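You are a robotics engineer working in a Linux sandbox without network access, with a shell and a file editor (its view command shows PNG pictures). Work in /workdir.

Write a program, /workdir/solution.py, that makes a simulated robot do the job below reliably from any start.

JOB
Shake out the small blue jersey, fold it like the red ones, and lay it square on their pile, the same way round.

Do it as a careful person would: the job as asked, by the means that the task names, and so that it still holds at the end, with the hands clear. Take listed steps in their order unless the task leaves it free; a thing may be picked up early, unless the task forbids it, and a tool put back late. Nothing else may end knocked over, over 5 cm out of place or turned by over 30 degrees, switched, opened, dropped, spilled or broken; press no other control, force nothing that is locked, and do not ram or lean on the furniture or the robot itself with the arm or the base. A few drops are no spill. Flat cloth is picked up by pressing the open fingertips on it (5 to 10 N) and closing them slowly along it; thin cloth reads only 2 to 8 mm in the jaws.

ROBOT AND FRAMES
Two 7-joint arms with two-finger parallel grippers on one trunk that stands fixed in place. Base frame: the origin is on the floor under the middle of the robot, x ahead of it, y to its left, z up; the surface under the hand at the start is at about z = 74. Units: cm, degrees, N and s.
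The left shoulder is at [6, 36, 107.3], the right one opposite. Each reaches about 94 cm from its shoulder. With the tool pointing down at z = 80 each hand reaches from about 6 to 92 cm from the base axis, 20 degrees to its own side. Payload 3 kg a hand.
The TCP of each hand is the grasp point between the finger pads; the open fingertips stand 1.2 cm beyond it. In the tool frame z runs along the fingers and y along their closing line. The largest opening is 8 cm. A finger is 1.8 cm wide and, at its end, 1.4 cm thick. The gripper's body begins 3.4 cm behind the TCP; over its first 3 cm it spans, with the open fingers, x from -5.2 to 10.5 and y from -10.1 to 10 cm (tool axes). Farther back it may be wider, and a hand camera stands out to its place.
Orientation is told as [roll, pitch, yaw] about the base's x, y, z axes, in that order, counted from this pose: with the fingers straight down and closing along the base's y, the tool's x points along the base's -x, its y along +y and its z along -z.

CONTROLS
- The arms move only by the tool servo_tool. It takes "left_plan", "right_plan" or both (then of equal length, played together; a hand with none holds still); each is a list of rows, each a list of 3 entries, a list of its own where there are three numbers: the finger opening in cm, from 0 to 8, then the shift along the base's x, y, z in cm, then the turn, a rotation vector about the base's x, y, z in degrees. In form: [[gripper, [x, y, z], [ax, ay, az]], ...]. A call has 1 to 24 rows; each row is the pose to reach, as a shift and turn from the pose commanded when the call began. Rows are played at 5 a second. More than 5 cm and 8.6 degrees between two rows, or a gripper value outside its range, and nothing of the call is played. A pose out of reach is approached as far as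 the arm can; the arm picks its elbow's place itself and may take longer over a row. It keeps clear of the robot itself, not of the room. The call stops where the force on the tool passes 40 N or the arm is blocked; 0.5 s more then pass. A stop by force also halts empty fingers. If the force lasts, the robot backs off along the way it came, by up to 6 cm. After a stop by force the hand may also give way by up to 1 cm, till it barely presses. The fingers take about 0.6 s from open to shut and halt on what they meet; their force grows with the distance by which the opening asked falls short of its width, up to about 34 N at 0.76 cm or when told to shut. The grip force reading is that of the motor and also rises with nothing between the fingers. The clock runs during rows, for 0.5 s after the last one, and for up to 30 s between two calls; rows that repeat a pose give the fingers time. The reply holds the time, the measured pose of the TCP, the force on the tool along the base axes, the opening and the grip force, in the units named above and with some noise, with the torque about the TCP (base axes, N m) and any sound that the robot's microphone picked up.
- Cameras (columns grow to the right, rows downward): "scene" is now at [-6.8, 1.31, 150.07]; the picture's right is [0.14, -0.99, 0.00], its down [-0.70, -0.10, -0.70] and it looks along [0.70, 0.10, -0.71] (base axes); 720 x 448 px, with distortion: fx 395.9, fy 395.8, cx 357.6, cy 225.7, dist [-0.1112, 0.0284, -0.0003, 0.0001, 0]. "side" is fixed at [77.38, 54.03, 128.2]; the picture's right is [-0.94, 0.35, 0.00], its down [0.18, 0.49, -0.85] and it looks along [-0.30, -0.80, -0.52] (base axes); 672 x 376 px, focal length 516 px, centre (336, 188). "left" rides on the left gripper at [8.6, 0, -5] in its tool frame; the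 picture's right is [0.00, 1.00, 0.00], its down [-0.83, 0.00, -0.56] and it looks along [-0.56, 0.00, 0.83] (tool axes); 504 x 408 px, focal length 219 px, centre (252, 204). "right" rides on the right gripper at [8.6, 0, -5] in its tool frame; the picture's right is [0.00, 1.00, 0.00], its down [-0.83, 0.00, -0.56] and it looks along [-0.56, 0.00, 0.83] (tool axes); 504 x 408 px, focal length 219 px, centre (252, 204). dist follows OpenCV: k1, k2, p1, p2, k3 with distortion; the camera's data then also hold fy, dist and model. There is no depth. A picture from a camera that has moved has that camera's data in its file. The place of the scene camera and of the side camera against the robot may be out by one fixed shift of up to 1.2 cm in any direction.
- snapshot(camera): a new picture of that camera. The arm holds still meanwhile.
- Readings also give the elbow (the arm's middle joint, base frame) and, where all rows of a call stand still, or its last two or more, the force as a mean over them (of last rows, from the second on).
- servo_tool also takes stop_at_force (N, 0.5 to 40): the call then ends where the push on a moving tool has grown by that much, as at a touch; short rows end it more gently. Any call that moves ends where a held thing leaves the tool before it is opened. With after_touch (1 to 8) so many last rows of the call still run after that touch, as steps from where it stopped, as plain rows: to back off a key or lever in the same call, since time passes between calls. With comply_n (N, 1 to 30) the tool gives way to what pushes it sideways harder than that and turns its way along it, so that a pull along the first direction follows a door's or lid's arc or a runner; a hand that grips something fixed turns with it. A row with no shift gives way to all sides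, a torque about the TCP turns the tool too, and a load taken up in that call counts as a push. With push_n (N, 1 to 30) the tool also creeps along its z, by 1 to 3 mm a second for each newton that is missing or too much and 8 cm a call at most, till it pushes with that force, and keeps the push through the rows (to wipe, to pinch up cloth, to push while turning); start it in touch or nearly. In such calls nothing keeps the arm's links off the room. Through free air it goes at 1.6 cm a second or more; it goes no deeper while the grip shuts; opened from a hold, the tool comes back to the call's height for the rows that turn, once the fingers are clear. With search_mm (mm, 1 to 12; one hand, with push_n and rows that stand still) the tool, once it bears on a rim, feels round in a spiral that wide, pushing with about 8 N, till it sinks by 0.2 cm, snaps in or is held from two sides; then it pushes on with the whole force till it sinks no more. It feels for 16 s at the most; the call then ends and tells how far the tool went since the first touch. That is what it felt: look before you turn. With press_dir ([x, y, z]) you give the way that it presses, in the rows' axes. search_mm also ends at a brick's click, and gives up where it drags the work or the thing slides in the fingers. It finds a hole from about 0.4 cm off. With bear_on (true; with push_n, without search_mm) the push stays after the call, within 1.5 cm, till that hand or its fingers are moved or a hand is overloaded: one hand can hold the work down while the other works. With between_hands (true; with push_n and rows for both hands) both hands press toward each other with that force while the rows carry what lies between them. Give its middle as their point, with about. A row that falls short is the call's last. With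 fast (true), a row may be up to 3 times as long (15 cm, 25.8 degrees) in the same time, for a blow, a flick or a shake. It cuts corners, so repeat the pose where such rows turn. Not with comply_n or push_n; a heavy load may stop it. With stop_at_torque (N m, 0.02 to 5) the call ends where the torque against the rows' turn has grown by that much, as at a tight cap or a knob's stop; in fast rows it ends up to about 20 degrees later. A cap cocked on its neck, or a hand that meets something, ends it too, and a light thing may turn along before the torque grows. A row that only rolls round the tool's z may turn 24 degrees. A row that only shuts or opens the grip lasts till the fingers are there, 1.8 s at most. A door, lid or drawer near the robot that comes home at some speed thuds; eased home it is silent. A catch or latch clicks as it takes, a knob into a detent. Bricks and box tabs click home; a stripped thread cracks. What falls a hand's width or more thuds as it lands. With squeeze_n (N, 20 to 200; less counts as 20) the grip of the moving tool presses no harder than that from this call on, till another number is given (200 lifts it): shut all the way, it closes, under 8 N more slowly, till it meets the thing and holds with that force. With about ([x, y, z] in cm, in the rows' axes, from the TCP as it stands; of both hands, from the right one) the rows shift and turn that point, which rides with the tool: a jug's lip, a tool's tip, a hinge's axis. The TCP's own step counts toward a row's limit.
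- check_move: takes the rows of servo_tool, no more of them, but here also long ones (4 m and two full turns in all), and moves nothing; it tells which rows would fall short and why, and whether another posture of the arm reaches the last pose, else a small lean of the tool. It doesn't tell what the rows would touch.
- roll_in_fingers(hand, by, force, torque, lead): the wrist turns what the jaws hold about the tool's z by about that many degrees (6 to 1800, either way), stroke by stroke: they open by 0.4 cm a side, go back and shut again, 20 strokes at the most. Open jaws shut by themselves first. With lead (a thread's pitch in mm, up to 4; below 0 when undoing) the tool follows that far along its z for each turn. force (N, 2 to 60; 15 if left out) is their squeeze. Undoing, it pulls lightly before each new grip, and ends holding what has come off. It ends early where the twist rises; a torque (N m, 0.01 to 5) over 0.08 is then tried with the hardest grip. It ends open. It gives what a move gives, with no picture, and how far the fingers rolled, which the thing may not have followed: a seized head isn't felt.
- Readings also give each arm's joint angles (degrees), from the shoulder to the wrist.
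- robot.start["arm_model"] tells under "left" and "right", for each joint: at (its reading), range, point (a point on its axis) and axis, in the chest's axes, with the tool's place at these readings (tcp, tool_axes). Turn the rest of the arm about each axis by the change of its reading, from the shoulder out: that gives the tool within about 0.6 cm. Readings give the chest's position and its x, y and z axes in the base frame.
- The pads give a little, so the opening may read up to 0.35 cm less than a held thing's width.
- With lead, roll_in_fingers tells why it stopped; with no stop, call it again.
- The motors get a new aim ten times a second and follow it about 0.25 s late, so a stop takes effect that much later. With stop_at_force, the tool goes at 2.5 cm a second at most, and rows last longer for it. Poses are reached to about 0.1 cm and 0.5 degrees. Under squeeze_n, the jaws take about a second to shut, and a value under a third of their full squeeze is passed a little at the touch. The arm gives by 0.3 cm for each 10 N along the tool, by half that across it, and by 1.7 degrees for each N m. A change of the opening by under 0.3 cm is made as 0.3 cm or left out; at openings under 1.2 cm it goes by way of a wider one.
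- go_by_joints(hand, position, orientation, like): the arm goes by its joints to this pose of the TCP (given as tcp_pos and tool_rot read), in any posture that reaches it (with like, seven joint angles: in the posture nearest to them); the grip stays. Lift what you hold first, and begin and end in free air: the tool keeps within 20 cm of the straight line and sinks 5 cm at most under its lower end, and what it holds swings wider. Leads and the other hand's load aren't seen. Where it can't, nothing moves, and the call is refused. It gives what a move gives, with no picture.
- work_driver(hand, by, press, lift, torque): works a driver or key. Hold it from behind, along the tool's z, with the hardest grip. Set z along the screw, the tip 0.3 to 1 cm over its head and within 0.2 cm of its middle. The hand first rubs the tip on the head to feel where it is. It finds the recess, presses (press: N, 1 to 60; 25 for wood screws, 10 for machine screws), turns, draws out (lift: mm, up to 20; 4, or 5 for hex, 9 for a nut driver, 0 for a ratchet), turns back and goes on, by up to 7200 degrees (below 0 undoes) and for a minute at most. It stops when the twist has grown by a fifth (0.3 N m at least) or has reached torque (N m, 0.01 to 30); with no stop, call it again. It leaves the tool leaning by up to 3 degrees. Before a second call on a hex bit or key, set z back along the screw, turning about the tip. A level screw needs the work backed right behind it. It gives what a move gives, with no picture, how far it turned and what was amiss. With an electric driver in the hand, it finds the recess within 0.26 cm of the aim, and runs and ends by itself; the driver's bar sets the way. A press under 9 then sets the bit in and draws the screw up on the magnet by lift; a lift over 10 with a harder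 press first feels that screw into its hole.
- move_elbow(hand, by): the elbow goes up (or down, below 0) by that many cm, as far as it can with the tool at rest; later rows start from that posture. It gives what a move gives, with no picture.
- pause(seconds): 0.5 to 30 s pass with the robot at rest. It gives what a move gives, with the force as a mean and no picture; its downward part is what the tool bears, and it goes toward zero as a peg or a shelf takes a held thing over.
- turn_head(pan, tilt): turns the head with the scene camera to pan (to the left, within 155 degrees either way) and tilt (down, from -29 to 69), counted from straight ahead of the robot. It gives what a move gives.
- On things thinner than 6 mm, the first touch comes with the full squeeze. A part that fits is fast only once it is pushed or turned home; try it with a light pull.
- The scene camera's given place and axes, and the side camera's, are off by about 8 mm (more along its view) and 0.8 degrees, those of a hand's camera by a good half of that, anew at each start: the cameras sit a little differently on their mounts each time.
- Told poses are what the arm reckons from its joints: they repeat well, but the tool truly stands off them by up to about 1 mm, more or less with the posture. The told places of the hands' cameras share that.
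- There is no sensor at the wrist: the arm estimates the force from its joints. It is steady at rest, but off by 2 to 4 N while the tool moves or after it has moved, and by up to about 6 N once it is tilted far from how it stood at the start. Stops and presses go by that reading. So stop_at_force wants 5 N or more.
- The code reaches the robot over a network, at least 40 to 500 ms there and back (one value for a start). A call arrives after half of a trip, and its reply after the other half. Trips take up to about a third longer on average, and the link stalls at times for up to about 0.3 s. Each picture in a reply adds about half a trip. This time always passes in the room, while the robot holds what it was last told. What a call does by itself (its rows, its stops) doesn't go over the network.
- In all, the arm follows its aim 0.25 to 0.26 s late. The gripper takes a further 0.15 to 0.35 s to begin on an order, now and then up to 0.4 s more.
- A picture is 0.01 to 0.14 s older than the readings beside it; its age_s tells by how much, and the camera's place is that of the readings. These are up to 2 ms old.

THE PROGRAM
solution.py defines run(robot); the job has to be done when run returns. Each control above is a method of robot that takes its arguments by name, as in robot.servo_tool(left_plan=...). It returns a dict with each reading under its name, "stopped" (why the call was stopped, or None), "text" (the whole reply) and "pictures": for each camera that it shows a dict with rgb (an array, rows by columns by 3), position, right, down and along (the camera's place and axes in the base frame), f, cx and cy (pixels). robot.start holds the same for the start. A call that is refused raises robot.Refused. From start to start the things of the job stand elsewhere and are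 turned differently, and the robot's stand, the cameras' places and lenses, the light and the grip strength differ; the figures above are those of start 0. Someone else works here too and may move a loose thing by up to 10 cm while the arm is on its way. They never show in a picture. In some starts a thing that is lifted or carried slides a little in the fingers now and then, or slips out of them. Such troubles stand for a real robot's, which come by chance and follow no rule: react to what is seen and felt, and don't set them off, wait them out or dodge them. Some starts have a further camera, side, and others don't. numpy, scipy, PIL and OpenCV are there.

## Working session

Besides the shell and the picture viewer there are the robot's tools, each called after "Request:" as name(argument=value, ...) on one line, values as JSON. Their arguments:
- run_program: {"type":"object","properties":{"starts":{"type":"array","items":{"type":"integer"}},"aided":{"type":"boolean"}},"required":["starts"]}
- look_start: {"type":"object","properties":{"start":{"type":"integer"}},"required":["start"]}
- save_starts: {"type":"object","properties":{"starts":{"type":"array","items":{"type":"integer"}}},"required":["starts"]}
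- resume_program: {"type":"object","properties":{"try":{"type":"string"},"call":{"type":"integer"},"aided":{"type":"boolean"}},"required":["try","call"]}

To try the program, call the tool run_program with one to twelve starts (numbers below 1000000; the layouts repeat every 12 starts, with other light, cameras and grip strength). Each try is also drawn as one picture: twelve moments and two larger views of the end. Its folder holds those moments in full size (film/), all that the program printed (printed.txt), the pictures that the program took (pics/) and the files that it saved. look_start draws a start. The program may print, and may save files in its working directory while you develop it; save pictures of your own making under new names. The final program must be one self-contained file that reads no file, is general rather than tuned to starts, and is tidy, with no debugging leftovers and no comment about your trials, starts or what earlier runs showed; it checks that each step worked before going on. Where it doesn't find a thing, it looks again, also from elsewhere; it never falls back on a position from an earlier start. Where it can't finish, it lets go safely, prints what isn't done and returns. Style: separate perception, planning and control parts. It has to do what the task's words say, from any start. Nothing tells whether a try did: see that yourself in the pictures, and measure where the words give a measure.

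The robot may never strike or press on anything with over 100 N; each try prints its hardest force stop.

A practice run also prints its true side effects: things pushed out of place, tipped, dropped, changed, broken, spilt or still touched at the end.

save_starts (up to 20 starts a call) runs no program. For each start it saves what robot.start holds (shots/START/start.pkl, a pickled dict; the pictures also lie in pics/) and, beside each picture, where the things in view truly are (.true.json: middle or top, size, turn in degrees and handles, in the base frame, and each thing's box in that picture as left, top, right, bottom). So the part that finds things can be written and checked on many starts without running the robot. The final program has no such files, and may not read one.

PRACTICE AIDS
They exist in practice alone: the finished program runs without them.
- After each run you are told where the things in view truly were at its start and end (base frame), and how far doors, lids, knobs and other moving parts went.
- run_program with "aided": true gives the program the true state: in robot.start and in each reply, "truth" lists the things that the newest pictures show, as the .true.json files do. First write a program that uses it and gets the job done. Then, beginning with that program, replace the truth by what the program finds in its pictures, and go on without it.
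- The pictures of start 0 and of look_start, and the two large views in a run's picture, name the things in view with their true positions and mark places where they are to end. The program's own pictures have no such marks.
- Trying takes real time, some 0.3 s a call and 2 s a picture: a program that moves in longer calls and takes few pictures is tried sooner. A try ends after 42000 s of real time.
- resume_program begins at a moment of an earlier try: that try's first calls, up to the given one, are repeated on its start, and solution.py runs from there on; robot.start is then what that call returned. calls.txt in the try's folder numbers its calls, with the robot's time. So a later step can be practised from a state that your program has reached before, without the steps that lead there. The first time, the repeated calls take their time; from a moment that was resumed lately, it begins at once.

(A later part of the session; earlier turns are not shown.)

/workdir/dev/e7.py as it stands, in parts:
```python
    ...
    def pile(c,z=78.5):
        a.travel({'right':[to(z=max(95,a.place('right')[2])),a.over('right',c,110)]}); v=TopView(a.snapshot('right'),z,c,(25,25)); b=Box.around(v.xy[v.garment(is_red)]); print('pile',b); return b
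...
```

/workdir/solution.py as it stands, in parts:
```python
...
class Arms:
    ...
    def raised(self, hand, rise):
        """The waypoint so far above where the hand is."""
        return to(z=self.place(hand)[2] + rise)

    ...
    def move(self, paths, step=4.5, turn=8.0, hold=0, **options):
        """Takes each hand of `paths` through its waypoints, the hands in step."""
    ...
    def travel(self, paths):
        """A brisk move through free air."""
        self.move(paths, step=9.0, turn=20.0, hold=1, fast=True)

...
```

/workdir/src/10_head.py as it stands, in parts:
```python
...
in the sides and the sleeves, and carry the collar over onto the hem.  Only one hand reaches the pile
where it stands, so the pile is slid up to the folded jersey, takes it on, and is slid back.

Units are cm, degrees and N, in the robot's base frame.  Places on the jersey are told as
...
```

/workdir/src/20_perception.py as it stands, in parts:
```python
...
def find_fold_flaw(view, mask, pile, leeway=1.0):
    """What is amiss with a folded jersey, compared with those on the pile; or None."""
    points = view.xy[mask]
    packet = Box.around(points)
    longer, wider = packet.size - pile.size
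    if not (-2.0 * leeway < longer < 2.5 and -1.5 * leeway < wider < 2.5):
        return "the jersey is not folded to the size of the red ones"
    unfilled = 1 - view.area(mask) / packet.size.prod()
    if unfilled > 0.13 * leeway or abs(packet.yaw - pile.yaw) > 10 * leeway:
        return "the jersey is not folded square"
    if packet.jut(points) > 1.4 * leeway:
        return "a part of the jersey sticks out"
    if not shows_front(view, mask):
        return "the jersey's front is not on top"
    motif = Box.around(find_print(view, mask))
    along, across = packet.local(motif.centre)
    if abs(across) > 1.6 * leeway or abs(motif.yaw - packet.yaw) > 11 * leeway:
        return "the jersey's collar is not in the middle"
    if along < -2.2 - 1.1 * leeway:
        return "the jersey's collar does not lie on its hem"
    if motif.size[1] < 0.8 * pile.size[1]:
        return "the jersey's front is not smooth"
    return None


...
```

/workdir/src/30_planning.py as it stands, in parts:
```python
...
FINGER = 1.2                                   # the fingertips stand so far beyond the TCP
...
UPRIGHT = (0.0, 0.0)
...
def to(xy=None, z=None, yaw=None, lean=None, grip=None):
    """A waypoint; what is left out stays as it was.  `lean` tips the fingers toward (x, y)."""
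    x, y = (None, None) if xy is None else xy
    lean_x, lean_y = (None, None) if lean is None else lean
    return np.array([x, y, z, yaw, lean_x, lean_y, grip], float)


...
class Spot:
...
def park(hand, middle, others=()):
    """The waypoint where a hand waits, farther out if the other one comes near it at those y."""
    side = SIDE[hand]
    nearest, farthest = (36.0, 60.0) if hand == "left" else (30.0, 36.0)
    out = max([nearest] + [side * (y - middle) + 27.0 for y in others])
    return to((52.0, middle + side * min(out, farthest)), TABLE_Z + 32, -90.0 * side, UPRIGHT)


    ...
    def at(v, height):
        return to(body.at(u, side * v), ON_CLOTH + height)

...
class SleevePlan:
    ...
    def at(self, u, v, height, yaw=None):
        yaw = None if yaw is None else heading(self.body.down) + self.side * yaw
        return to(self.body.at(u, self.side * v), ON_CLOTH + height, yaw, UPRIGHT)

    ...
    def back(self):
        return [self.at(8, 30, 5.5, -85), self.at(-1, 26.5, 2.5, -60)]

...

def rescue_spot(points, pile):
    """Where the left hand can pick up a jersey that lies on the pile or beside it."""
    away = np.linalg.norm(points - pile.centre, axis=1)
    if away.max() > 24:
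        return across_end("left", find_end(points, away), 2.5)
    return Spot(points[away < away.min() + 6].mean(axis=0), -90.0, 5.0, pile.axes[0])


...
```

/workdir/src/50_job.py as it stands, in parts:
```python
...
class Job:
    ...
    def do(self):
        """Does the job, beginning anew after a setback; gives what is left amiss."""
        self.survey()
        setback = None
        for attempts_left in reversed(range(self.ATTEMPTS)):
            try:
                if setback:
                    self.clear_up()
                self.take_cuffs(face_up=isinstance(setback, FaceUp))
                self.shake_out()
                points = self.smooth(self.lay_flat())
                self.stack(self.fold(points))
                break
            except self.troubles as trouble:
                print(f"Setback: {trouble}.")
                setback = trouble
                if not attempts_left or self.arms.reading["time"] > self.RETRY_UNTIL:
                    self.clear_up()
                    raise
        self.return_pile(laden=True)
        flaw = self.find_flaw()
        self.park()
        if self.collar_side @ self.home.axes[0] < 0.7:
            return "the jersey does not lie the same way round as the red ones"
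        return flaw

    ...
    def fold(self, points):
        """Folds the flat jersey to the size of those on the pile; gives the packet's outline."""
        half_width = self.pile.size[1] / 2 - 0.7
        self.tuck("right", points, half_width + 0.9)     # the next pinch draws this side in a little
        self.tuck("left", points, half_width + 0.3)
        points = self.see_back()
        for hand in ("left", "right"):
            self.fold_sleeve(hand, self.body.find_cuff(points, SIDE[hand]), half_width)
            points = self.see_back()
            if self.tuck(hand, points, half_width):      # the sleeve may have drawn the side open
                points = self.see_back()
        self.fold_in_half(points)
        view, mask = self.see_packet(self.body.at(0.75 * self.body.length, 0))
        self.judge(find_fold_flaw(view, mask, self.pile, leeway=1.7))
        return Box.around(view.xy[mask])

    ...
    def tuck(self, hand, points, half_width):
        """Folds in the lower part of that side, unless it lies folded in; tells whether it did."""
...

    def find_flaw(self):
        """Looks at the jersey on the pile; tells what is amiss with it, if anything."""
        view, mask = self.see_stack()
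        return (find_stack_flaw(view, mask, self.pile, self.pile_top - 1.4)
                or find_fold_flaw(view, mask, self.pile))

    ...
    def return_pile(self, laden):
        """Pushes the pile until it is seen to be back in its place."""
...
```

View /workdir/view/a.png

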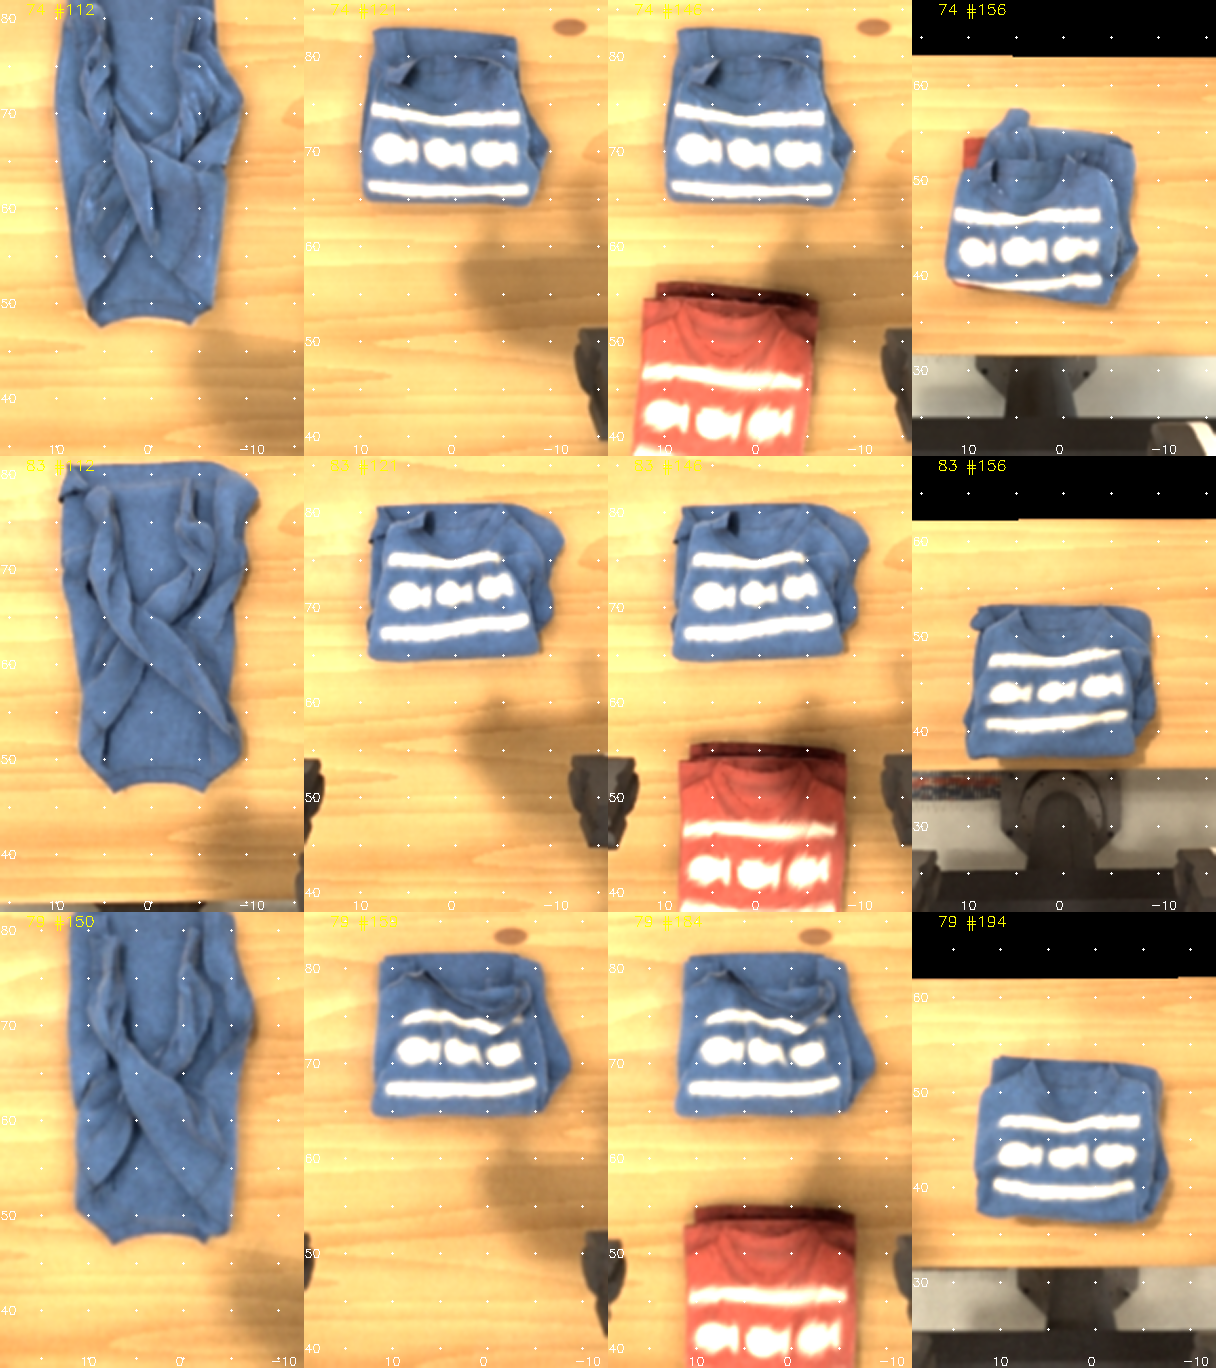

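```bash
cd /workdir; for k in $(seq 60 71); do grep -H "see_packet \[.*fill\|see_stack \[.*fill" keep/026/$k/log.txt | sed 's/keep.//; s/log.txt://' | cut -c1-150 | awk 'NR==1||NR==3||NR==6||NR==8'; done; echo; for k in $(seq 72 83); do grep -H "see_packet \[.*fill\|see_stack \[.*fill" keep/027/$k/log.txt | sed 's/keep.//; s/log.txt://' | cut -c1-150 | awk '{a[NR]=$0} END{print a[1]; print a[NR]}'; done; cat /tmp/c.py
```

```text
026/60/  see_packet [72.8  2.2] [17.2 18.4] 0.0 fill 0.93 jut 0.4 print 87 [10.1 16.5] [-1.7  0.4] 8 over 
026/60/  see_stack [44.7  2.1] [17.2 18.6] 0.0 fill 0.95 jut 0.4 print 87 [10.  16.2] [-1.6  0.4] 3 over [-0.6  0.6 -0.6  0.2]
026/61/  see_packet [72.6  7.2] [17.2 19.2] 0.0 fill 0.88 jut 1.6 print 84 [ 9.7 16. ] [-2.3 -0.2] 0 over 
026/61/  see_stack [44.5  7. ] [17.2 19.6] 0.0 fill 0.88 jut 2.0 print 84 [ 9.7 16.1] [-2.2  0. ] -2 over [-0.4  1.5 -0.3  0.6]
026/61/  see_stack [45.8  8.6] [17.1 19.7] -2.5 fill 0.84 jut 1.6 print 71 [ 9.4 16. ] [-3.2  1.1] 6 over [-0.8  1.5 -0.1  0.8]
026/61/  see_stack [ 63.  -36.1] [17.2 19.8] 0.0 fill 0.83 jut 1.4 print 64 [ 9.4 16.1] [-3.3  0.9] 7 over [-0.3  1.1 -0.5  1.3]
026/62/  see_packet [72.6 -0.3] [17.1 19.2] 2.1 fill 0.9 jut 1.8 print 72 [ 9.4 16. ] [-2.5  0.7] 0 over 
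026/62/  see_stack [43.2 -0.4] [16.8 19.2] 0.0 fill 0.89 jut 1.8 print 73 [ 9.2 15.6] [-1.8  0.9] 7 over [-0.5  1.1 -0.6  0.9]
026/62/  see_stack [43.6  0.1] [17.4 19. ] 0.0 fill 0.88 jut 2.0 print 77 [ 9.5 15.7] [-2.5  0.6] 5 over [-0.1  0.9 -0.5  0.5]
026/62/  see_stack [ 68.2 -50.4] [17.3 19.2] 1.6 fill 0.88 jut 2.2 print 78 [ 9.6 15.7] [-2.5  0.7] 3 over [-0.3  0.9 -0.3  0.9]
026/63/  see_packet [72.2  2.8] [17.2 18.4] 0.0 fill 0.91 jut 1.4 print 81 [ 9.7 16.5] [-1.1 -0. ] 8 over 
026/63/  see_stack [44.1  2.5] [17.  18.8] 0.0 fill 0.94 jut 0.6 print 82 [ 9.5 15.7] [-1.1  0.3] 2 over [-0.5  1.  -0.7  0.2]
026/64/  see_packet [73.5  3.5] [17.3 18.2] -1.4 fill 0.91 jut 0.5 print 87 [10.1 16.8] [-2.6  0.3] 1 over 
026/64/  see_stack [46.2  3.5] [17.5 18.4] -6.7 fill 0.91 jut 0.7 print 76 [ 9.6 15.9] [-2.9  0.2] 3 over [-0.5  0.8  0.2  0.2]
026/65/  see_packet [73.6 -1.2] [17.1 18.8] -2.7 fill 0.9 jut 1.3 print 82 [10.1 16.3] [-0.6 -0.8] -2 over 
026/65/  see_stack [46.7  0.3] [16.6 18.3] -4.0 fill 0.94 jut 0.7 print 80 [ 9.5 16. ] [-0.7 -0.7] -4 over [-1.2  0.5 -0.4  0.3]
026/66/  see_packet [73.7  8. ] [16.  18.6] 0.0 fill 0.91 jut 1.2 print 74 [ 9.7 15.5] [-0.4 -0.1] 3 over 
026/66/  see_stack [47.3  8.5] [16.7 19. ] 0.0 fill 0.92 jut 1.0 print 81 [ 9.6 15.2] [-0.6  0.1] 3 over [-1.4  0.6  0.   0.8]
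026/67/  see_packet [73.3  3.2] [17.6 19.4] 0.0 fill 0.88 jut 1.0 print 74 [10.  16.5] [-3.   0.8] 4 over 
026/67/  see_stack [44.9  3.8] [18.  19.9] -1.8 fill 0.91 jut 0.9 print 83 [ 9.7 15.8] [-3.2  0.7] 2 over [-0.3  1.   0.1  1.1]
026/68/  see_packet [73.9 -0.2] [17.  19.4] 0.0 fill 0.88 jut 1.4 print 80 [ 9.8 16.4] [-1.  -0.7] 1 over 
026/68/  see_stack [46.4  0.8] [17. 20.] 0.0 fill 0.89 jut 1.2 print 80 [ 9.5 15.6] [-0.7 -1.4] 0 over [-0.7  0.7 -0.4  1.5]
026/69/  see_packet [73.   6.7] [16.8 19.4] 0.0 fill 0.9 jut 1.4 print 82 [ 9.7 15.9] [-0.6 -1.2] -2 over 
026/69/  see_stack [45.1  6.6] [16.5 19.1] -5.4 fill 0.93 jut 1.0 print 80 [ 9.6 15.5] [-0.7 -0.9] -2 over [-0.6  0.9 -0.4  0.6]
026/70/  see_packet [73.2  2.7] [17.4 17.6] -3.9 fill 0.92 jut 0.6 print 74 [ 9.1 16.2] [-2.5 -0.1] 4 over 
026/70/  see_stack [46.4  5.4] [17.1 18.2] -3.9 fill 0.93 jut 0.9 print 86 [ 9.7 16. ] [-1.9 -0.3] 1 over [-0.7  0.3 -0.2  0.3]
026/71/  see_packet [74.5  0.6] [17.4 18.8] -5.9 fill 0.89 jut 1.5 print 86 [10.5 16.4] [-1.   0.1] 3 over 
026/71/  see_stack [48.3  3.8] [16.7 18.9] -7.9 fill 0.94 jut 0.7 print 85 [10.  15.8] [-1.4  0.4] 2 over [-1.1  0.8 -0.1  0.4]

027/72/  see_packet [72.8  3.8] [17.4 18.4] 0.0 fill 0.93 jut 0.8 print 82 [ 9.5 16.5] [-2.4 -0.5] -5 over 
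027/72/  see_stack [ 68.6 -38.9] [17.5 18.9] -3.7 fill 0.94 jut 0.6 print 76 [ 9.7 15.8] [-2.2 -0.4] -1 over [-0.1  1.  -0.4  0.5]
027/73/  see_packet [71.   7.9] [16.4 18.8] 0.0 fill 0.95 jut 0.5 print 82 [ 9.9 16.6] [-0.3 -0.6] -2 over 
027/73/  see_stack [ 63.9 -35.4] [17.4 19.1] 1.8 fill 0.95 jut 0.5 print 83 [ 9.9 15.9] [-0.5 -0.4] -5 over [-0.4  0.6 -0.4  0.6]
027/74/  see_packet [74.1 -0. ] [16.6 18.5] -3.7 fill 0.86 jut 1.6 print 62 [ 9.1 16.3] [-3.9  0.4] 2 over 
027/74/  see_stack [ 69.2 -50.1] [18.5 19.7] -6.9 fill 0.88 jut 1.6 print 65 [ 9.1 15.4] [-4.7  1.2] 11 over [0.4 1.3 0.4 1. ]
027/75/  see_packet [73.5  3.9] [17.6 17.8] -0.7 fill 0.96 jut 0.4 print 87 [10.2 16.6] [-2.3 -0. ] 2 over 
027/75/  see_stack [ 67.  -40.1] [17.6 18.1] 1.0 fill 0.95 jut 0.4 print 81 [10.1 15.6] [-1.9  0.2] 3 over [-0.1  0.4 -0.5  0.2]
027/76/  see_packet [74.3  2.1] [16.9 18.4] -0.8 fill 0.89 jut 1.5 print 84 [ 9.9 16.8] [-0.6 -0.6] -4 over 
027/76/  see_stack [ 73.8 -39.8] [17.4 18.2] 0.0 fill 0.93 jut 0.6 print 81 [10.1 15.8] [-0.7 -0.3] -3 over [-0.4  0.2 -0.6  0.3]
027/77/  see_packet [71.7 -0.5] [17.  17.6] 2.2 fill 0.95 jut 0.4 print 84 [ 9.8 16.7] [-2.5  0.5] 8 over 
027/77/  see_stack [ 73.8 -51. ] [17.8 19.2] 0.0 fill 0.92 jut 0.6 print 88 [ 9.9 17.1] [-2.3  0.5] 2 over [-0.2  1.3 -0.4  0.3]
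027/78/  see_packet [73.5  8.1] [16.3 18.4] 1.1 fill 0.91 jut 1.1 print 68 [ 9.1 15.9] [-1.2 -0.4] -1 over 
027/78/  see_stack [ 69.3 -36.1] [17.  19.4] 0.0 fill 0.9 jut 1.3 print 76 [ 9.5 15.6] [-0.9 -0.1] 0 over [-0.3  0.8 -0.7  1. ]
027/79/  see_packet [73.1  1.9] [17.1 20.2] 1.1 fill 0.9 jut 2.1 print 69 [ 9.7 15.8] [-2.1  1. ] -1 over 
027/79/  see_stack [ 67.9 -39.3] [17.4 20.3] -1.2 fill 0.94 jut 1.0 print 82 [ 9.7 16.5] [-1.8  0.5] 3 over [-0.2  1.3 -0.6  1.4]
027/80/  see_packet [73.7 -1.4] [17.1 18.8] 2.2 fill 0.86 jut 1.8 print 80 [ 9.8 16.4] [ 0.1 -0. ] 1 over 
027/80/  see_stack [ 68.4 -50.9] [17.  19.2] 0.0 fill 0.94 jut 1.0 print 79 [ 9.9 16.2] [0.1 0.1] 0 over [-0.3  0.4 -0.9  1.2]
027/81/  see_packet [70.9  7.7] [16.2 19.4] 0.0 fill 0.95 jut 0.6 print 73 [ 9.9 16. ] [0.3 0.4] 2 over 
027/81/  see_stack [ 64.2 -35.6] [17.4 20.2] 1.5 fill 0.94 jut 0.7 print 78 [10.  15.4] [0.6 0.5] 4 over [-0.3  1.3 -0.5  1.1]
027/82/  see_packet [74.7  3.2] [17.3 18. ] 0.0 fill 0.91 jut 1.4 print 76 [ 9.8 15.9] [-0.7  0.6] 6 over 
027/82/  see_stack [ 69.1 -40.8] [17.4 19. ] 0.0 fill 0.93 jut 1.0 print 75 [ 9.6 15.5] [-0.2  0.3] 3 over [-0.2  0.8 -0.6  0.6]
027/83/  see_packet [72.7 -1. ] [17.  20.6] 0.0 fill 0.92 jut 1.2 print 75 [ 9.9 16.1] [-1.6  1.1] 1 over 
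027/83/  see_stack [ 73.1 -49. ] [17.3 20.4] 3.0 fill 0.94 jut 0.8 print 76 [ 9.6 15.5] [-1.1  0.6] 3 over [-0.3  1.3 -0.7  1.4]
import re,glob,numpy as np,sys
np.set_printoptions(precision=1,suppress=True,linewidth=200)
rows=[]
for run in sys.argv[1:]:
  for d in sorted(glob.glob(f'/workdir/keep/{run}/*')):
    T=open(d+'/log.txt').read()
    for att in T.split('STAGE take_cuffs')[1:]:
        B=[ (np.array(a.split(),float),np.array(b.split(),float)) for a,b in re.findall(r'STAGE see_back.*?\n  L \[(.*?)\]\n  R \[(.*?)\]',att,re.S)]
        if len(B)<3: continue
        dr=re.findall(r'drawn \w+ (\S+)',att); st=re.findall(r'  see_stack \[.*?\] (\[.*?\]) \S+ fill (\S+) jut (\S+)',att)
        f=lambda p:[p[:5].max(),p[5:11].max(),p[-3:].mean()]
        r=np.array([B[0][0][-3:].mean(),B[0][1][-3:].mean(),B[1][0][-3:].mean(),B[1][1][-3:].mean(),*f(B[-1][0]),*f(B[-1][1])]); rows.append(r)
        print(d[-2:],len(B),'hem0',r[:2],'hem1',r[2:4],'L',r[4:7],'R',r[7:],*dr,*(st[0] if st else ()))
rows=np.array(rows); print(rows.mean(0),rows.std(0))
```

```bash
cd /workdir; cat dev/w.py dev/h.py dev/mk2.sh dev/mock.py
```

```text
# ---- logging wrappers
def _short(x):
    if isinstance(x,np.ndarray) and x.size>6: return f'<{x.shape}>'
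    if isinstance(x,(tuple,list)): return [_short(i) for i in x]
    if isinstance(x,TopView): return '<view>'
    if isinstance(x,(float,np.floating)): return round(float(x),1)
    if callable(x): return x.__name__
    return x
def _prof(s,r): return f"  L {np.array([s.body.edge(r,1,u,u+1) for u in range(3,35,2)])}\n  R {np.array([s.body.edge(r,-1,u,u+1) for u in range(3,35,2)])}"
def _wrap(name,stage=True):
    f=getattr(Job,name)
    def g(s,*a,**k):
        if stage: print('STAGE',name,*[_short(i) for i in a],k or '')
        r=f(s,*a,**k)
        if r is not None: print('  ->',name,_short(r))
        if name=='survey': print('survey',s.pile,s.collar_side,s.pile_top,'-',s.middle,s.near)
        if name=='draw_in': print('  drawn',a[1].__name__,round(r,1))
        if name=='tuck' and r: print('  tucked',a[0])
        if name in('see_flat','see_back'): print('  body',s.body,'\n'+_prof(s,r))
        if name=='watch': print('\n'.join('      w'+l for l in _prof(s,r).split('\n')))
        if name in('see_packet','see_stack'):
            v,m=r; b=Box.around(v.xy[m]); pr=find_print(v,m); p=Box.around(pr) if len(pr)>50 else b
            print(' ',name,b.centre,b.size,round(b.yaw,1),'fill',round(v.area(m)/b.size.prod(),2),'jut',round(b.jut(v.xy[m]),1),'print',round(len(pr)*.04),p.size,b.local(p.centre),round(p.yaw-b.yaw),'over',s.pile.overhang(v.xy[m]) if name=='see_stack' else '')
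        if name=='see_pile': print('  pile',s.pile)
        return r
    setattr(Job,name,g)
for _n in 'survey take_cuffs shake_out lay_flat see_flat smooth see_back tuck fold_sleeve fold_in_half fetch_pile see_stack return_pile put_aside clear_up see_packet'.split(): _wrap(_n)
for _n in 'take_an_end trail see_pile draw_in watch'.split(): _wrap(_n,False)

# ---- development harness
import builtins, time, pickle
LOG=open('log.txt','a',buffering=1)
T0=time.time()
def print(*a): builtins.print(*a,file=LOG)
np.set_printoptions(precision=1,suppress=True,linewidth=200)
class Spy:
    def __init__(s,r): s.r=r; s.start=r.start; s.Refused=r.Refused; s.n=0; s.truth=r.start.get('truth'); s.t=0; s.joints=False
    def __getattr__(s,name):
        f=getattr(s.r,name)
        def call(**k):
            s.n+=1; l=f(**k)
            if 'truth' in l and l.get('pictures'): s.truth=l['truth']
            if 'time' in l: s.t=l['time']
            if name=='servo_tool':
                hs=[h for h in HANDS if h+'_plan' in k]
                print(f"  #{s.n} t={s.t:.1f} r={time.time()-T0:.0f} n={len(k[hs[0]+'_plan'])}",*[f"{h[0].upper()} {np.array(l[h+'_tcp_pos'])} {np.round(l[h+'_tool_rot'])} F{np.array(l[h+'_contact_force'])} w{l[h+'_gripper_width']} g{l[h+'_gripper_force']}"+(f" J{np.round(l[h+'_joint angles'])} E{np.round(l[h+'_elbow'])}" if s.joints else '') for h in hs],(l['stopped'] or '')[:150])
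            elif name=='snapshot':
                print(f"  #{s.n} snap {k['camera']}")
                for th in l.get('truth') or []:
                    if 'jersey' in th['name']: print('      ',th['name'][-11:],{a:b for a,b in th.items() if a not in ('name','box','size')})
            else: print(f"  #{s.n} {name} {k}")
            return l
        return call
#!/bin/bash
# builds solution.py from src/ plus the harness and an experiment
cd /workdir; cat src/[0-9]*.py dev/h.py "$@" > solution.py; python3 -m py_compile solution.py
"""kinematic dry run: cloth is a polygon chosen by the calling method.  FAULT=faceup|stack|fold|slip in env"""
import sys,pickle,inspect,os,numpy as np,cv2
from scipy.spatial.transform import Rotation as R
os.makedirs('/tmp/mock',exist_ok=True); os.chdir('/tmp/mock')
if os.path.exists('log.txt'): os.remove('log.txt')
import types; M=types.ModuleType('M'); sys.modules['M']=M
exec(compile(open('/workdir/solution.py').read(),'solution.py','exec'),M.__dict__)
FAULT=os.environ.get('FAULT','')
PILE={0:(67.5,-40.6),1:(62.5,-35.6),2:(67.5,-50.6),3:(67.5,-40.6),4:(72.5,-40.6),5:(72.5,-50.6),6:(67.5,-35.6),7:(67.5,-40.6),8:(67.5,-50.6),9:(62.5,-35.6),10:(67.5,-40.6),11:(72.5,-50.6)}
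def rect(c,a,b): return [(c[0]-a,c[1]-b),(c[0]+a,c[1]-b),(c[0]+a,c[1]+b),(c[0]-a,c[1]+b)]
class Robot:
    class Refused(Exception): pass
    def __init__(s,k):
        s.start=pickle.load(open(f'/workdir/shots/{k}/start.pkl','rb')); s.st=dict(s.start); s.t=0; s.k=k; s.on=False; s.seen=set(); s.state='heap'
        s.scene=pickle.load(open('/workdir/shots/0/start.pkl','rb'))['pictures']['scene']; s.pile=np.array(PILE[k%12])
    def reply(s,stopped=None):
        s.t+=0.85; r=dict(s.st); r.update(time=s.t,stopped=stopped,pictures={}); return r
    def job(s):
        names=[];j=None;f=sys._getframe()
        while f:
            names.append(f.f_code.co_name)
            if isinstance(f.f_locals.get('self'),M.Job): j=f.f_locals['self']
            f=f.f_back
        return names,j
    def once(s,name):
        if name in FAULT and name not in s.seen: s.seen.add(name); return True
    def servo_tool(s,fast=False,stop_at_force=None,**k):
        stop=None; names,j=s.job()
        for n_,st in (('shake_out','shaken'),('lay_flat','flat'),('fold_sleeve','strip'),('fold_in_half','packet'),('set_down','on'),('put_aside','aside'),('trail','heap')):
            if n_ in names and ('carry' in names or n_=='set_down') and not (n_=='lay_flat' and 'see_flat' in names): s.state=st
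        if s.state=='strip' and 'fold_sleeve' in names and 'carry' in names and 'left_plan' in k: s.state='half'
        for h in ('left','right'):
            pl=k.get(h+'_plan')
            if not pl: continue
            assert len(pl)<=24
            p0=np.array(s.st[h+'_tcp_pos']); r0=R.from_euler('xyz',s.st[h+'_tool_rot'],degrees=True); a=np.zeros(3); b=R.identity(); n=0
            for g,d,t in pl:
                n+=1; assert 0<=g<=8
                t=R.from_rotvec(t,degrees=True)
                assert np.linalg.norm(d-a)<=(15 if fast else 5),('step',d,a); assert np.degrees((t*b.inv()).magnitude())<=(25.8 if fast else 8.6),('turn',np.degrees((t*b.inv()).magnitude()))
                a=np.array(d); b=t
                if stop_at_force and ('touch_down' in names and (p0+a)[2]<75.6 or 'set_down' in names and (p0+a)[2]<81.5): stop='touch'; break
                assert (p0+a)[2]>74.8,('low',p0+a)
            s.st[h+'_tcp_pos']=list(p0+a); s.st[h+'_tool_rot']=list((b*r0).as_euler('xyz',degrees=True)); s.st[h+'_gripper_width']=max(g,.5); s.st[h+'_gripper_force']=30*(g==0)
            if 'push_pile' in names: s.st[h+'_joint angles']=[50,0,-50,130,0,50,-80]
            if 'fold_sleeve' in names and 'carry' in names and s.once('slip'): s.st[h+'_gripper_width']=0.0
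        s.t+=n*.2; return s.reply(stop)
    def go_by_joints(s,hand,position,orientation,like): s.t+=4; s.st[hand+'_joint angles']=list(like); return s.reply()
    def turn_head(s,**k): s.t+=1; return s.reply()
    def pause(s,seconds): s.t+=seconds; return s.reply()
    def snapshot(s,camera):
        names,j=s.job(); s.t+=.5
        if camera in('scene','side'): pic=dict(s.scene); pic.pop('dist',0)
        else:
            r=R.from_euler('xyz',s.st[camera+'_tool_rot'],degrees=True).as_matrix()@np.diag([-1,1,-1])
            pic=dict(position=np.array(s.st[camera+'_tcp_pos'])+r@[8.6,0,-5],right=r@[0,1,0],down=r@[-.83,0,-.56],along=r@[-.56,0,.83],f=219,cx=252,cy=204,rgb=np.zeros((408,504,3)))
        im=np.zeros(pic['rgb'].shape,np.uint8); im[:]=(90,90,90)
        def poly(p,z,c):
            p=np.array(p,float); p=np.concatenate([np.linspace(p[i],p[(i+1)%len(p)],20) for i in range(len(p))])
            u,v,ok=M.project(pic,np.c_[p,np.full(len(p),z)]); ok.any() and cv2.fillPoly(im,[(np.c_[u,v][ok]*16).astype(np.int32)],c,cv2.LINE_AA,4)
        m=j.middle if j else 0; P0=np.array(PILE[s.k%12]); poly(rect(P0+(-2,41),35,60),74,(140,103,62))
        pile=j.pile.centre if j and j.pile is not None and j.home is not None else P0
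        poly(rect(pile,8.8,8.8),77.6,(150,40,35)); poly(rect(pile-(1.6,0),3,4),78.6,(200,190,180))
        has=lambda *n:any(x in names for x in n); B=(50,70,110); W=(200,190,180); x=(j.near+8.5 if j and j.near else 46); xp=x+26.5
        sym=lambda pts:[(x+u,m+v) for u,v in pts]+[(x+u,m-v) for u,v in pts[::-1]]
        if has('trail'):
            h=[h for h in('left','right') if s.st[h+'_gripper_width']<1][0]; y=s.st[h+'_tcp_pos'][1]; poly(rect((52,y-np.sign(y-m)*12),2.5,10),74.4,B)
        elif s.state=='heap': poly([(62,-8),(78,-6),(72,12),(60,6),(61,2),(59.5,0),(61.5,-2)],74.4,B)
        elif s.state=='aside': poly(np.array([(62,-8),(78,-6),(72,12),(60,6),(61,2),(59.5,0),(61.5,-2)])+(-5,m+26),74.4,B)
        elif s.state=='shaken': poly(rect((49,m),11,12.5),74.4,B)
        elif s.state=='flat':
            poly(sym([(0,4.5),(4.5,14),(-8,20),(-6,24.5),(13,17),(15,14),(35.5,12.5)]),74.4,B)
            if has('see_flat') and not has('watch') and s.once('faceup'): poly(rect((x+10,m),4,7),74.4,W)
        elif s.state=='half': poly([(x+u,m+v) for u,v in [(0,4.5),(2,8.5),(28,8.5 if s.k%2 else 12),(35.5,9),(35.5,-9),(28,-8.5),(15,-13),(13,-17),(-6,-24.5),(-8,-20),(4.5,-14),(0,-4.5)]],74.4,B)
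        elif s.state=='strip': poly(sym([(0,4.5),(2,8.5),(28,8.5),(35.5,9)]),74.4,B)
        elif s.state=='on':
            c=pile+((3,0) if has('see_stack') and s.once('stack') else 0); poly(rect(c,9,9),80.6,B); [poly(rect(c+(d,0),.7,7.5),80.6,W) for d in(-4,0,4)]
        else: poly(rect((xp,m),9,11.5 if has('fold') and s.once('fold') else 9),75.6,B); [poly(rect((xp+d,m),.7,7.5),75.6,W) for d in(-4,0,4)]
        pic['rgb']=im; return dict(pictures={camera:pic})
P0_=dict(getattr(M,'P',{}))
for k in map(int,sys.argv[1:]):
    if P0_: M.P.clear(); M.P.update(P0_)
    r=Robot(k); M.run(r); print(k,'t',round(r.t))
```

```bash
cd /workdir; cat > /tmp/sub.py <<'E'
def sub(f,*pairs):
    p='/workdir/src/'+f; s=open(p).read()
    for a,b in pairs:
        assert s.count(a)==1,(f,a,s.count(a)); s=s.replace(a,b)
    open(p,'w').write(s)
E
cat > /tmp/e2.py <<'E'
exec(open('/tmp/sub.py').read())
sub('10_head.py',
('''where it stands, so the pile is slid up to the folded jersey, takes it on, and is slid back.
''','''where it stands, so the pile is slid up to the folded jersey, takes it on, and is slid back.  There
the jersey is patted flat.
'''))
sub('20_perception.py',("if along < -2.2 - 1.1 * leeway:","if along < -3.4:"))
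sub('30_planning.py',
('''def rescue_spot(''','''def plan_pats(pile, pile_top):
    """The waypoints above and in the jersey on the pile, for pats toward its fold and along that."""
    top = pile_top + FINGER
    return [(to(pile.at(along, across), top + 7, 0.0, UPRIGHT, 4.0), to(z=top + 1.8))
            for along, across in ((1, 0), (-2.5, 0), (-5.5, 0), (-5.5, -3.5), (-5.5, 3.5))]


def rescue_spot('''))
sub('50_job.py',
('''        self.return_pile(laden=True)
        flaw =''','''        self.return_pile(laden=True)
        self.pat_flat()
        flaw ='''),
('''half_width + 0.9)     # the next''','''half_width + 0.5)     # the next'''),
('''self.tuck("left", points, half_width + 0.3)''','''self.tuck("left", points, half_width + 0.1)'''),
('''    def find_flaw(self):''','''    def pat_flat(self):
        self.park()
        for above, pressed in plan_pats(self.pile, self.pile_top):
            self.arms.travel({"right": [above]})
            self.arms.move({"right": [pressed]}, step=0.5, stop_at_force=7)
            self.arms.move({"right": [self.arms.raised("right", 5)]})
        self.arms.move({"right": [self.arms.raised("right", 8)]})

    def find_flaw(self):'''))
E
python3 /tmp/e2.py; cat src/[0-9]*.py > solution.py; python3 -m py_compile solution.py; awk 'length>104' solution.py; python3 dev/mock.py 60 62 65 69 71; for f in faceup stack fold slip; do echo $f; FAULT=$f python3 dev/mock.py 60 65; done; grep -A32 "STAGE pats 2" keep/027/*/log.txt | grep -v snap | cut -c1-230 | head -60
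```

```text
Done.
60 t 369
Done.
62 t 370
Done.
65 t 349
Setback: the right hand cannot reach [74. 20. 80.].
Setback: the right hand cannot reach [74. 20. 80.].
Setback: the right hand cannot reach [74. 20. 80.].
Setback: the right hand cannot reach [74. 20. 80.].
Setback: the right hand cannot reach [74. 20. 80.].
Setback: the right hand cannot reach [74. 20. 80.].
Setback: the right hand cannot reach [74. 20. 80.].
Setback: the right hand cannot reach [74. 20. 80.].
Not done: the jersey is not folded on the pile in its place, as the right hand cannot reach [74. 20. 80.].
69 t 1324
Done.
71 t 349
faceup
Setback: the jersey lies on its back.
Done.
60 t 443
Setback: the jersey lies on its back.
Done.
65 t 423
stack
Setback: the jersey does not lie square on the pile.
Done.
60 t 729
Setback: the jersey does not lie square on the pile.
Done.
65 t 689
fold
Setback: the jersey is not folded to the size of the red ones.
Done.
60 t 571
Setback: the jersey is not folded to the size of the red ones.
Done.
65 t 528
slip
Setback: the left hand holds no cloth.
Done.
60 t 498
Setback: the left hand holds no cloth.
Done.
65 t 478
keep/027/73/log.txt:STAGE pats 2
keep/027/73/log.txt-  #185 t=423.5 r=10082 n=6 R [ 65.  -35.3  86.7] [ 0. -0.  0.] F[ 0.3  3.2 -1.3] w3.94 g0.1 J[  3.  24.  -2. 119.   1.  37.  -0.] E[ 26. -35. 133.] 
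keep/027/73/log.txt-  #186 t=426.6 r=10129 n=11 R [ 65.  -35.3  81.6] [ 0. -0.  0.] F[0.8 1.8 3.2] w3.94 g0.0 J[  2.  30.  -2. 118.   2.  32.  -0.] E[ 29. -35. 131.] 
keep/027/73/log.txt-  #187 t=428.2 r=10173 n=3 R [ 65.  -35.3  86.6] [-0. -0.  0.] F[-0.9  1.5  0.1] w3.94 g0.0 J[  3.  24.  -2. 119.   1.  37.  -0.] E[ 26. -35. 133.] 
keep/027/73/log.txt-       blue jersey {'centre': [62.8, -35.2, 80.5], 'corners': [[71.5, -44.9, 79.0], [71.1, -25.4, 79.9], [56.2, -25.8, 79.8], [56.4, -44.7, 80.4]], 'top_z': 83.1, 'own_corners': [[68.9, -39.0, 80.2], [68.4, -30
keep/027/73/log.txt-        red jersey {'centre': [63.5, -35.2, 77.8], 'yaw': -88.0, 'tilt': 0, 'foot_top_z': [76.6, 79.1]}
keep/027/73/log.txt-        red jersey {'centre': [63.4, -35.4, 75.3], 'yaw': -90.0, 'tilt': 0, 'foot_top_z': [73.9, 76.7]}
keep/027/73/log.txt-  #189 t=430.1 r=10178 n=2 R [ 61.6 -35.3  86.7] [-0. -0.  0.] F[-1.8  0.9  0.6] w3.94 g0.0 J[  3.  19.  -2. 126.   1.  34.   0.] E[ 24. -35. 134.] 
keep/027/73/log.txt-  #190 t=433.2 r=10231 n=11 R [ 61.7 -35.3  81.7] [ 0. -0.  0.] F[-1.6  0.4  6.8] w3.94 g0.1 J[  2.  26.  -2. 126.   2.  28.  -0.] E[ 27. -35. 132.] 
keep/027/73/log.txt-  #191 t=434.7 r=10272 n=3 R [ 61.6 -35.2  86.5] [-0. -0.  0.] F[-1.3  3.1 -1.2] w3.94 g0.1 J[  3.  20.  -2. 126.   1.  34.   0.] E[ 24. -35. 134.] 
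keep/027/73/log.txt-       blue jersey {'centre': [62.9, -35.3, 80.5], 'corners': [[71.5, -44.9, 79.0], [71.1, -25.4, 79.9], [56.2, -25.8, 79.8], [56.3, -44.8, 80.3]], 'top_z': 83.0, 'own_corners': [[68.9, -39.0, 80.2], [68.4, -30
keep/027/73/log.txt-        red jersey {'centre': [63.5, -35.2, 77.8], 'yaw': -88.0, 'tilt': 0, 'foot_top_z': [76.6, 79.1]}
keep/027/73/log.txt-        red jersey {'centre': [63.4, -35.4, 75.3], 'yaw': -90.0, 'tilt': 0, 'foot_top_z': [73.9, 76.7]}
keep/027/73/log.txt-  #193 t=436.8 r=10278 n=2 R [ 58.6 -35.3  86.7] [-0.  0.  0.] F[0.5 2.2 1. ] w3.94 g0.1 J[  3.  16.  -2. 132.   1.  33.   0.] E[ 22. -35. 136.] 
keep/027/73/log.txt-  #194 t=440.3 r=10342 n=11 R [ 58.7 -35.3  82. ] [0. 0. 0.] F[-1.2  1.9  3.9] w3.94 g0.0 J[  3.  22.  -2. 132.   1.  26.  -0.] E[ 26. -35. 133.] stopped in row 11 (right hand): the force on the tool changed by
keep/027/73/log.txt-  #195 t=441.9 r=10384 n=3 R [ 58.5 -35.3  86.5] [0. 0. 0.] F[-0.4  2.  -2.5] w3.94 g0.0 J[  3.  16.  -2. 132.   1.  32.   0.] E[ 22. -36. 135.] 
keep/027/73/log.txt-       blue jersey {'centre': [62.8, -35.3, 80.4], 'corners': [[71.5, -44.9, 79.0], [71.1, -25.4, 79.9], [56.2, -25.8, 79.7], [56.2, -44.8, 80.0]], 'top_z': 83.0, 'own_corners': [[68.9, -39.0, 80.2], [68.4, -30
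keep/027/73/log.txt-        red jersey {'centre': [63.5, -35.2, 77.8], 'yaw': -88.0, 'tilt': 0, 'foot_top_z': [76.6, 79.1]}
keep/027/73/log.txt-        red jersey {'centre': [63.4, -35.4, 75.3], 'yaw': -90.0, 'tilt': 0, 'foot_top_z': [73.9, 76.7]}
keep/027/73/log.txt-  #197 t=443.9 r=10390 n=2 R [ 58.6 -38.8  86.7] [0. 0. 0.] F[-0.7  2.  -1. ] w3.94 g0.1 J[  0.  16.  -3. 132.   2.  32.  -4.] E[ 22. -36. 135.] 
keep/027/73/log.txt-  #198 t=447.0 r=10436 n=11 R [ 58.7 -38.8  81.7] [0. 0. 0.] F[-1.4  2.7  4.7] w3.94 g0.0 J[ -0.  22.  -2. 132.   2.  26.  -5.] E[ 26. -36. 133.] 
keep/027/73/log.txt-  #199 t=448.5 r=10474 n=3 R [ 58.6 -38.8  86.5] [0. 0. 0.] F[ 0.   2.8 -2.6] w3.94 g0.0 J[ -0.  16.  -3. 132.   2.  32.  -4.] E[ 23. -36. 135.] 
keep/027/73/log.txt-       blue jersey {'centre': [62.8, -35.3, 80.4], 'corners': [[71.5, -44.9, 79.0], [71.1, -25.4, 79.9], [56.2, -25.8, 79.7], [56.1, -44.8, 79.9]], 'top_z': 83.0, 'own_corners': [[68.9, -39.0, 80.2], [68.4, -30
keep/027/73/log.txt-        red jersey {'centre': [63.5, -35.2, 77.8], 'yaw': -88.0, 'tilt': 0, 'foot_top_z': [76.6, 79.1]}
keep/027/73/log.txt-        red jersey {'centre': [63.4, -35.4, 75.3], 'yaw': -90.0, 'tilt': 0, 'foot_top_z': [73.9, 76.7]}
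keep/027/73/log.txt-  #201 t=450.7 r=10480 n=2 R [ 58.6 -31.8  86.7] [0. 0. 0.] F[-0.3  1.5 -0.2] w3.94 g0.0 J[  5.  16.  -1. 132.   0.  32.   4.] E[ 22. -35. 135.] 
keep/027/73/log.txt-  #202 t=454.1 r=10533 n=11 R [ 58.7 -31.7  82. ] [0. 0. 0.] F[-1.  -0.6  3.5] w3.94 g0.0 J[  5.  22.  -1. 131.   1.  26.   4.] E[ 26. -34. 133.] stopped in row 11 (right hand): the force on the tool changed by
keep/027/73/log.txt-  #203 t=455.7 r=10580 n=3 R [ 58.5 -31.8  86.6] [0. 0. 0.] F[-0.9  2.1 -0.2] w3.94 g0.0 J[  5.  16.  -1. 132.   0.  32.   4.] E[ 23. -35. 136.] 
--
keep/027/75/log.txt:STAGE pats 2
keep/027/75/log.txt-  #185 t=400.3 r=9459 n=6 R [ 68.2 -40.1  86.9] [ 0. -0. -0.] F[ 1.  -0.6 -0.1] w4.0 g0.2 J[ -2.  28.  -2. 111.   2.  41.  -5.] E[ 28. -37. 131.] 
keep/027/75/log.txt-  #186 t=403.4 r=9506 n=11 R [ 68.2 -40.1  81.8] [ 0. -0. -0.] F[-0.3  0.8  1.9] w4.0 g0.1 J[ -2.  34.  -2. 110.   2.  36.  -5.] E[ 30. -37. 129.] 
keep/027/75/log.txt-  #187 t=404.8 r=9566 n=3 R [ 68.1 -40.1  86.8] [ 0. -0. -0.] F[ 0.3 -0.6  0. ] w4.0 g0.2 J[ -2.  28.  -2. 111.   2.  40.  -5.] E[ 28. -37. 131.] 
keep/027/75/log.txt-       blue jersey {'centre': [66.4, -40.1, 80.6], 'corners': [[76.7, -47.9, 79.6], [76.4, -31.4, 79.3], [59.7, -31.3, 80.8], [60.5, -49.6, 79.7]], 'top_z': 83.3, 'own_corners': [[74.0, -45.6, 80.0], [74.0, -36
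keep/027/75/log.txt-        red jersey {'centre': [68.0, -40.3, 77.8], 'yaw': -89.0, 'tilt': 0, 'foot_top_z': [76.6, 79.1]}
keep/027/75/log.txt-        red jersey {'centre': [67.9, -40.5, 75.3], 'yaw': -90.0, 'tilt': 0, 'foot_top_z': [73.9, 76.7]}
keep/027/75/log.txt-  #189 t=406.8 r=9573 n=2 R [ 64.7 -40.   86.9] [-0. -0.  0.] F[ 0.9 -0.3 -0.6] w4.0 g0.0 J[ -2.  23.  -2. 119.   1.  37.  -5.] E[ 26. -37. 133.] 
keep/027/75/log.txt-  #190 t=409.8 r=9644 n=11 R [ 64.7 -40.1  81.9] [-0. -0.  0.] F[0.4 0.3 4.5] w3.98 g0.1 J[ -2.  30.  -2. 119.   1.  32.  -5.] E[ 29. -37. 131.] 
keep/027/75/log.txt-  #191 t=411.3 r=9689 n=3 R [ 64.7 -40.   86.8] [-0. -0.  0.] F[ 0.6 -0.4 -0.7] w4.0 g0.0 J[ -2.  24.  -2. 119.   1.  37.  -5.] E[ 26. -37. 133.] 
keep/027/75/log.txt-       blue jersey {'centre': [66.4, -40.1, 80.5], 'corners': [[76.7, -47.9, 79.6], [76.4, -31.4, 79.3], [59.6, -31.3, 80.7], [59.4, -48.6, 80.9]], 'top_z': 83.0, 'own_corners': [[74.0, -45.6, 80.0], [74.0, -36
keep/027/75/log.txt-        red jersey {'centre': [68.0, -40.3, 77.8], 'yaw': -89.0, 'tilt': 0, 'foot_top_z': [76.6, 79.1]}
keep/027/75/log.txt-        red jersey {'centre': [67.9, -40.5, 75.3], 'yaw': -90.0, 'tilt': 0, 'foot_top_z': [73.9, 76.7]}
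keep/027/75/log.txt-  #193 t=413.1 r=9694 n=2 R [ 61.7 -40.1  86.8] [ 0.  0. -0.] F[-1.   0.5 -1.3] w4.0 g0.0 J[ -2.  20.  -2. 126.   1.  35.  -5.] E[ 24. -37. 134.] 
keep/027/75/log.txt-  #194 t=416.2 r=9748 n=11 R [ 61.7 -40.1  81.9] [ 0.  0. -0.] F[1.  0.  5.1] w3.98 g0.0 J[ -2.  26.  -2. 125.   2.  29.  -5.] E[ 27. -37. 132.] 
keep/027/75/log.txt-  #195 t=417.7 r=9797 n=3 R [ 61.6 -40.1  86.7] [ 0.  0. -0.] F[ 0.8 -0.2 -0.2] w4.0 g0.1 J[ -2.  20.  -2. 126.   1.  35.  -5.] E[ 24. -37. 134.] 
keep/027/75/log.txt-       blue jersey {'centre': [66.4, -40.1, 80.5], 'corners': [[76.7, -47.9, 79.6], [76.4, -31.4, 79.3], [59.5, -31.3, 80.6], [59.3, -48.6, 80.8]], 'top_z': 82.9, 'own_corners': [[74.0, -45.6, 80.0], [74.0, -36
keep/027/75/log.txt-        red jersey {'centre': [68.0, -40.3, 77.8], 'yaw': -89.0, 'tilt': 0, 'foot_top_z': [76.6, 79.1]}
keep/027/75/log.txt-        red jersey {'centre': [67.9, -40.5, 75.3], 'yaw': -90.0, 'tilt': 0, 'foot_top_z': [73.9, 76.7]}
keep/027/75/log.txt-  #197 t=419.8 r=9808 n=2 R [ 61.7 -43.6  86.9] [ 0. -0.  0.] F[1.  1.  0.2] w4.0 g0.0 J[ -5.  20.  -3. 125.   2.  35.  -9.] E[ 24. -38. 134.] 
keep/027/75/log.txt-  #198 t=422.9 r=9857 n=11 R [ 61.7 -43.5  81.9] [ 0. -0.  0.] F[0.  0.5 4.6] w3.98 g0.0 J[ -5.  26.  -2. 125.   2.  29. -10.] E[ 27. -38. 132.] 
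keep/027/75/log.txt-  #199 t=424.4 r=9901 n=3 R [ 61.6 -43.5  86.7] [ 0. -0.  0.] F[ 0.4 -0.1 -0.3] w4.0 g0.0 J[ -5.  20.  -3. 125.   2.  35.  -9.] E[ 24. -38. 134.] 
keep/027/75/log.txt-       blue jersey {'centre': [66.4, -40.1, 80.5], 'corners': [[76.7, -47.9, 79.6], [76.4, -31.4, 79.3], [59.5, -31.3, 80.6], [59.2, -48.6, 80.6]], 'top_z': 82.9, 'own_corners': [[74.0, -45.6, 80.0], [74.0, -36
keep/027/75/log.txt-        red jersey {'centre': [68.0, -40.3, 77.8], 'yaw': -89.0, 'tilt': 0, 'foot_top_z': [76.6, 79.1]}
keep/027/75/log.txt-        red jersey {'centre': [67.9, -40.5, 75.3], 'yaw': -90.0, 'tilt': 0, 'foot_top_z': [73.9, 76.7]}
keep/027/75/log.txt-  #201 t=426.4 r=9907 n=2 R [ 61.7 -36.6  86.9] [-0.  0.  0.] F[-0.4 -0.6 -1. ] w4.0 g0.0 J[  1.  19.  -1. 126.   0.  35.  -1.] E[ 24. -36. 134.] 
keep/027/75/log.txt-  #202 t=429.4 r=9956 n=11 R [ 61.7 -36.6  81.9] [-0.  0.  0.] F[0.6 0.6 4.7] w4.0 g0.1 J[  1.  26.  -1. 125.   0.  29.  -1.] E[ 27. -36. 132.] 
keep/027/75/log.txt-  #203 t=430.9 r=9998 n=3 R [ 61.6 -36.6  86.7] [-0.  0.  0.] F[ 1.2 -0.1 -1.3] w4.0 g0.1 J[  1.  20.  -1. 126.   0.  35.  -1.] E[ 24. -36. 134.] 
--
keep/027/76/log.txt:STAGE pats 2
keep/027/76/log.txt-  #176 t=360.1 r=8813 n=6 R [ 74.9 -40.   86.8] [ 0. -0. -0.] F[0.  1.5 0. ] w4.0 g0.0 J[-9. 38.  7. 94. -6. 48.  0.] E[ 32. -39. 127.] 
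numpy/lib/_function_base_impl.py:3065: RuntimeWarning: invalid value encountered in divide
  c /= stddev[:, None]
numpy/lib/_function_base_impl.py:3066: RuntimeWarning: invalid value encountered in divide
  c /= stddev[None, :]
numpy/lib/_function_base_impl.py:3065: RuntimeWarning: invalid value encountered in divide
  c /= stddev[:, None]
numpy/lib/_function_base_impl.py:3066: RuntimeWarning: invalid value encountered in divide
  c /= stddev[None, :]
numpy/lib/_function_base_impl.py:3065: RuntimeWarning: invalid value encountered in divide
  c /= stddev[:, None]
numpy/lib/_function_base_impl.py:3066: RuntimeWarning: invalid value encountered in divide
  c /= stddev[None, :]
numpy/lib/_function_base_impl.py:3065: RuntimeWarning: invalid value encountered in divide
  c /= stddev[:, None]
numpy/lib/_function_base_impl.py:3066: RuntimeWarning: invalid value encountered in divide
  c /= stddev[None, :]
numpy/lib/_function_base_impl.py:3065: RuntimeWarning: invalid value encountered in divide
  c /= stddev[:, None]
numpy/lib/_function_base_impl.py:3066: RuntimeWarning: invalid value encountered in divide
  c /= stddev[None, :]
```

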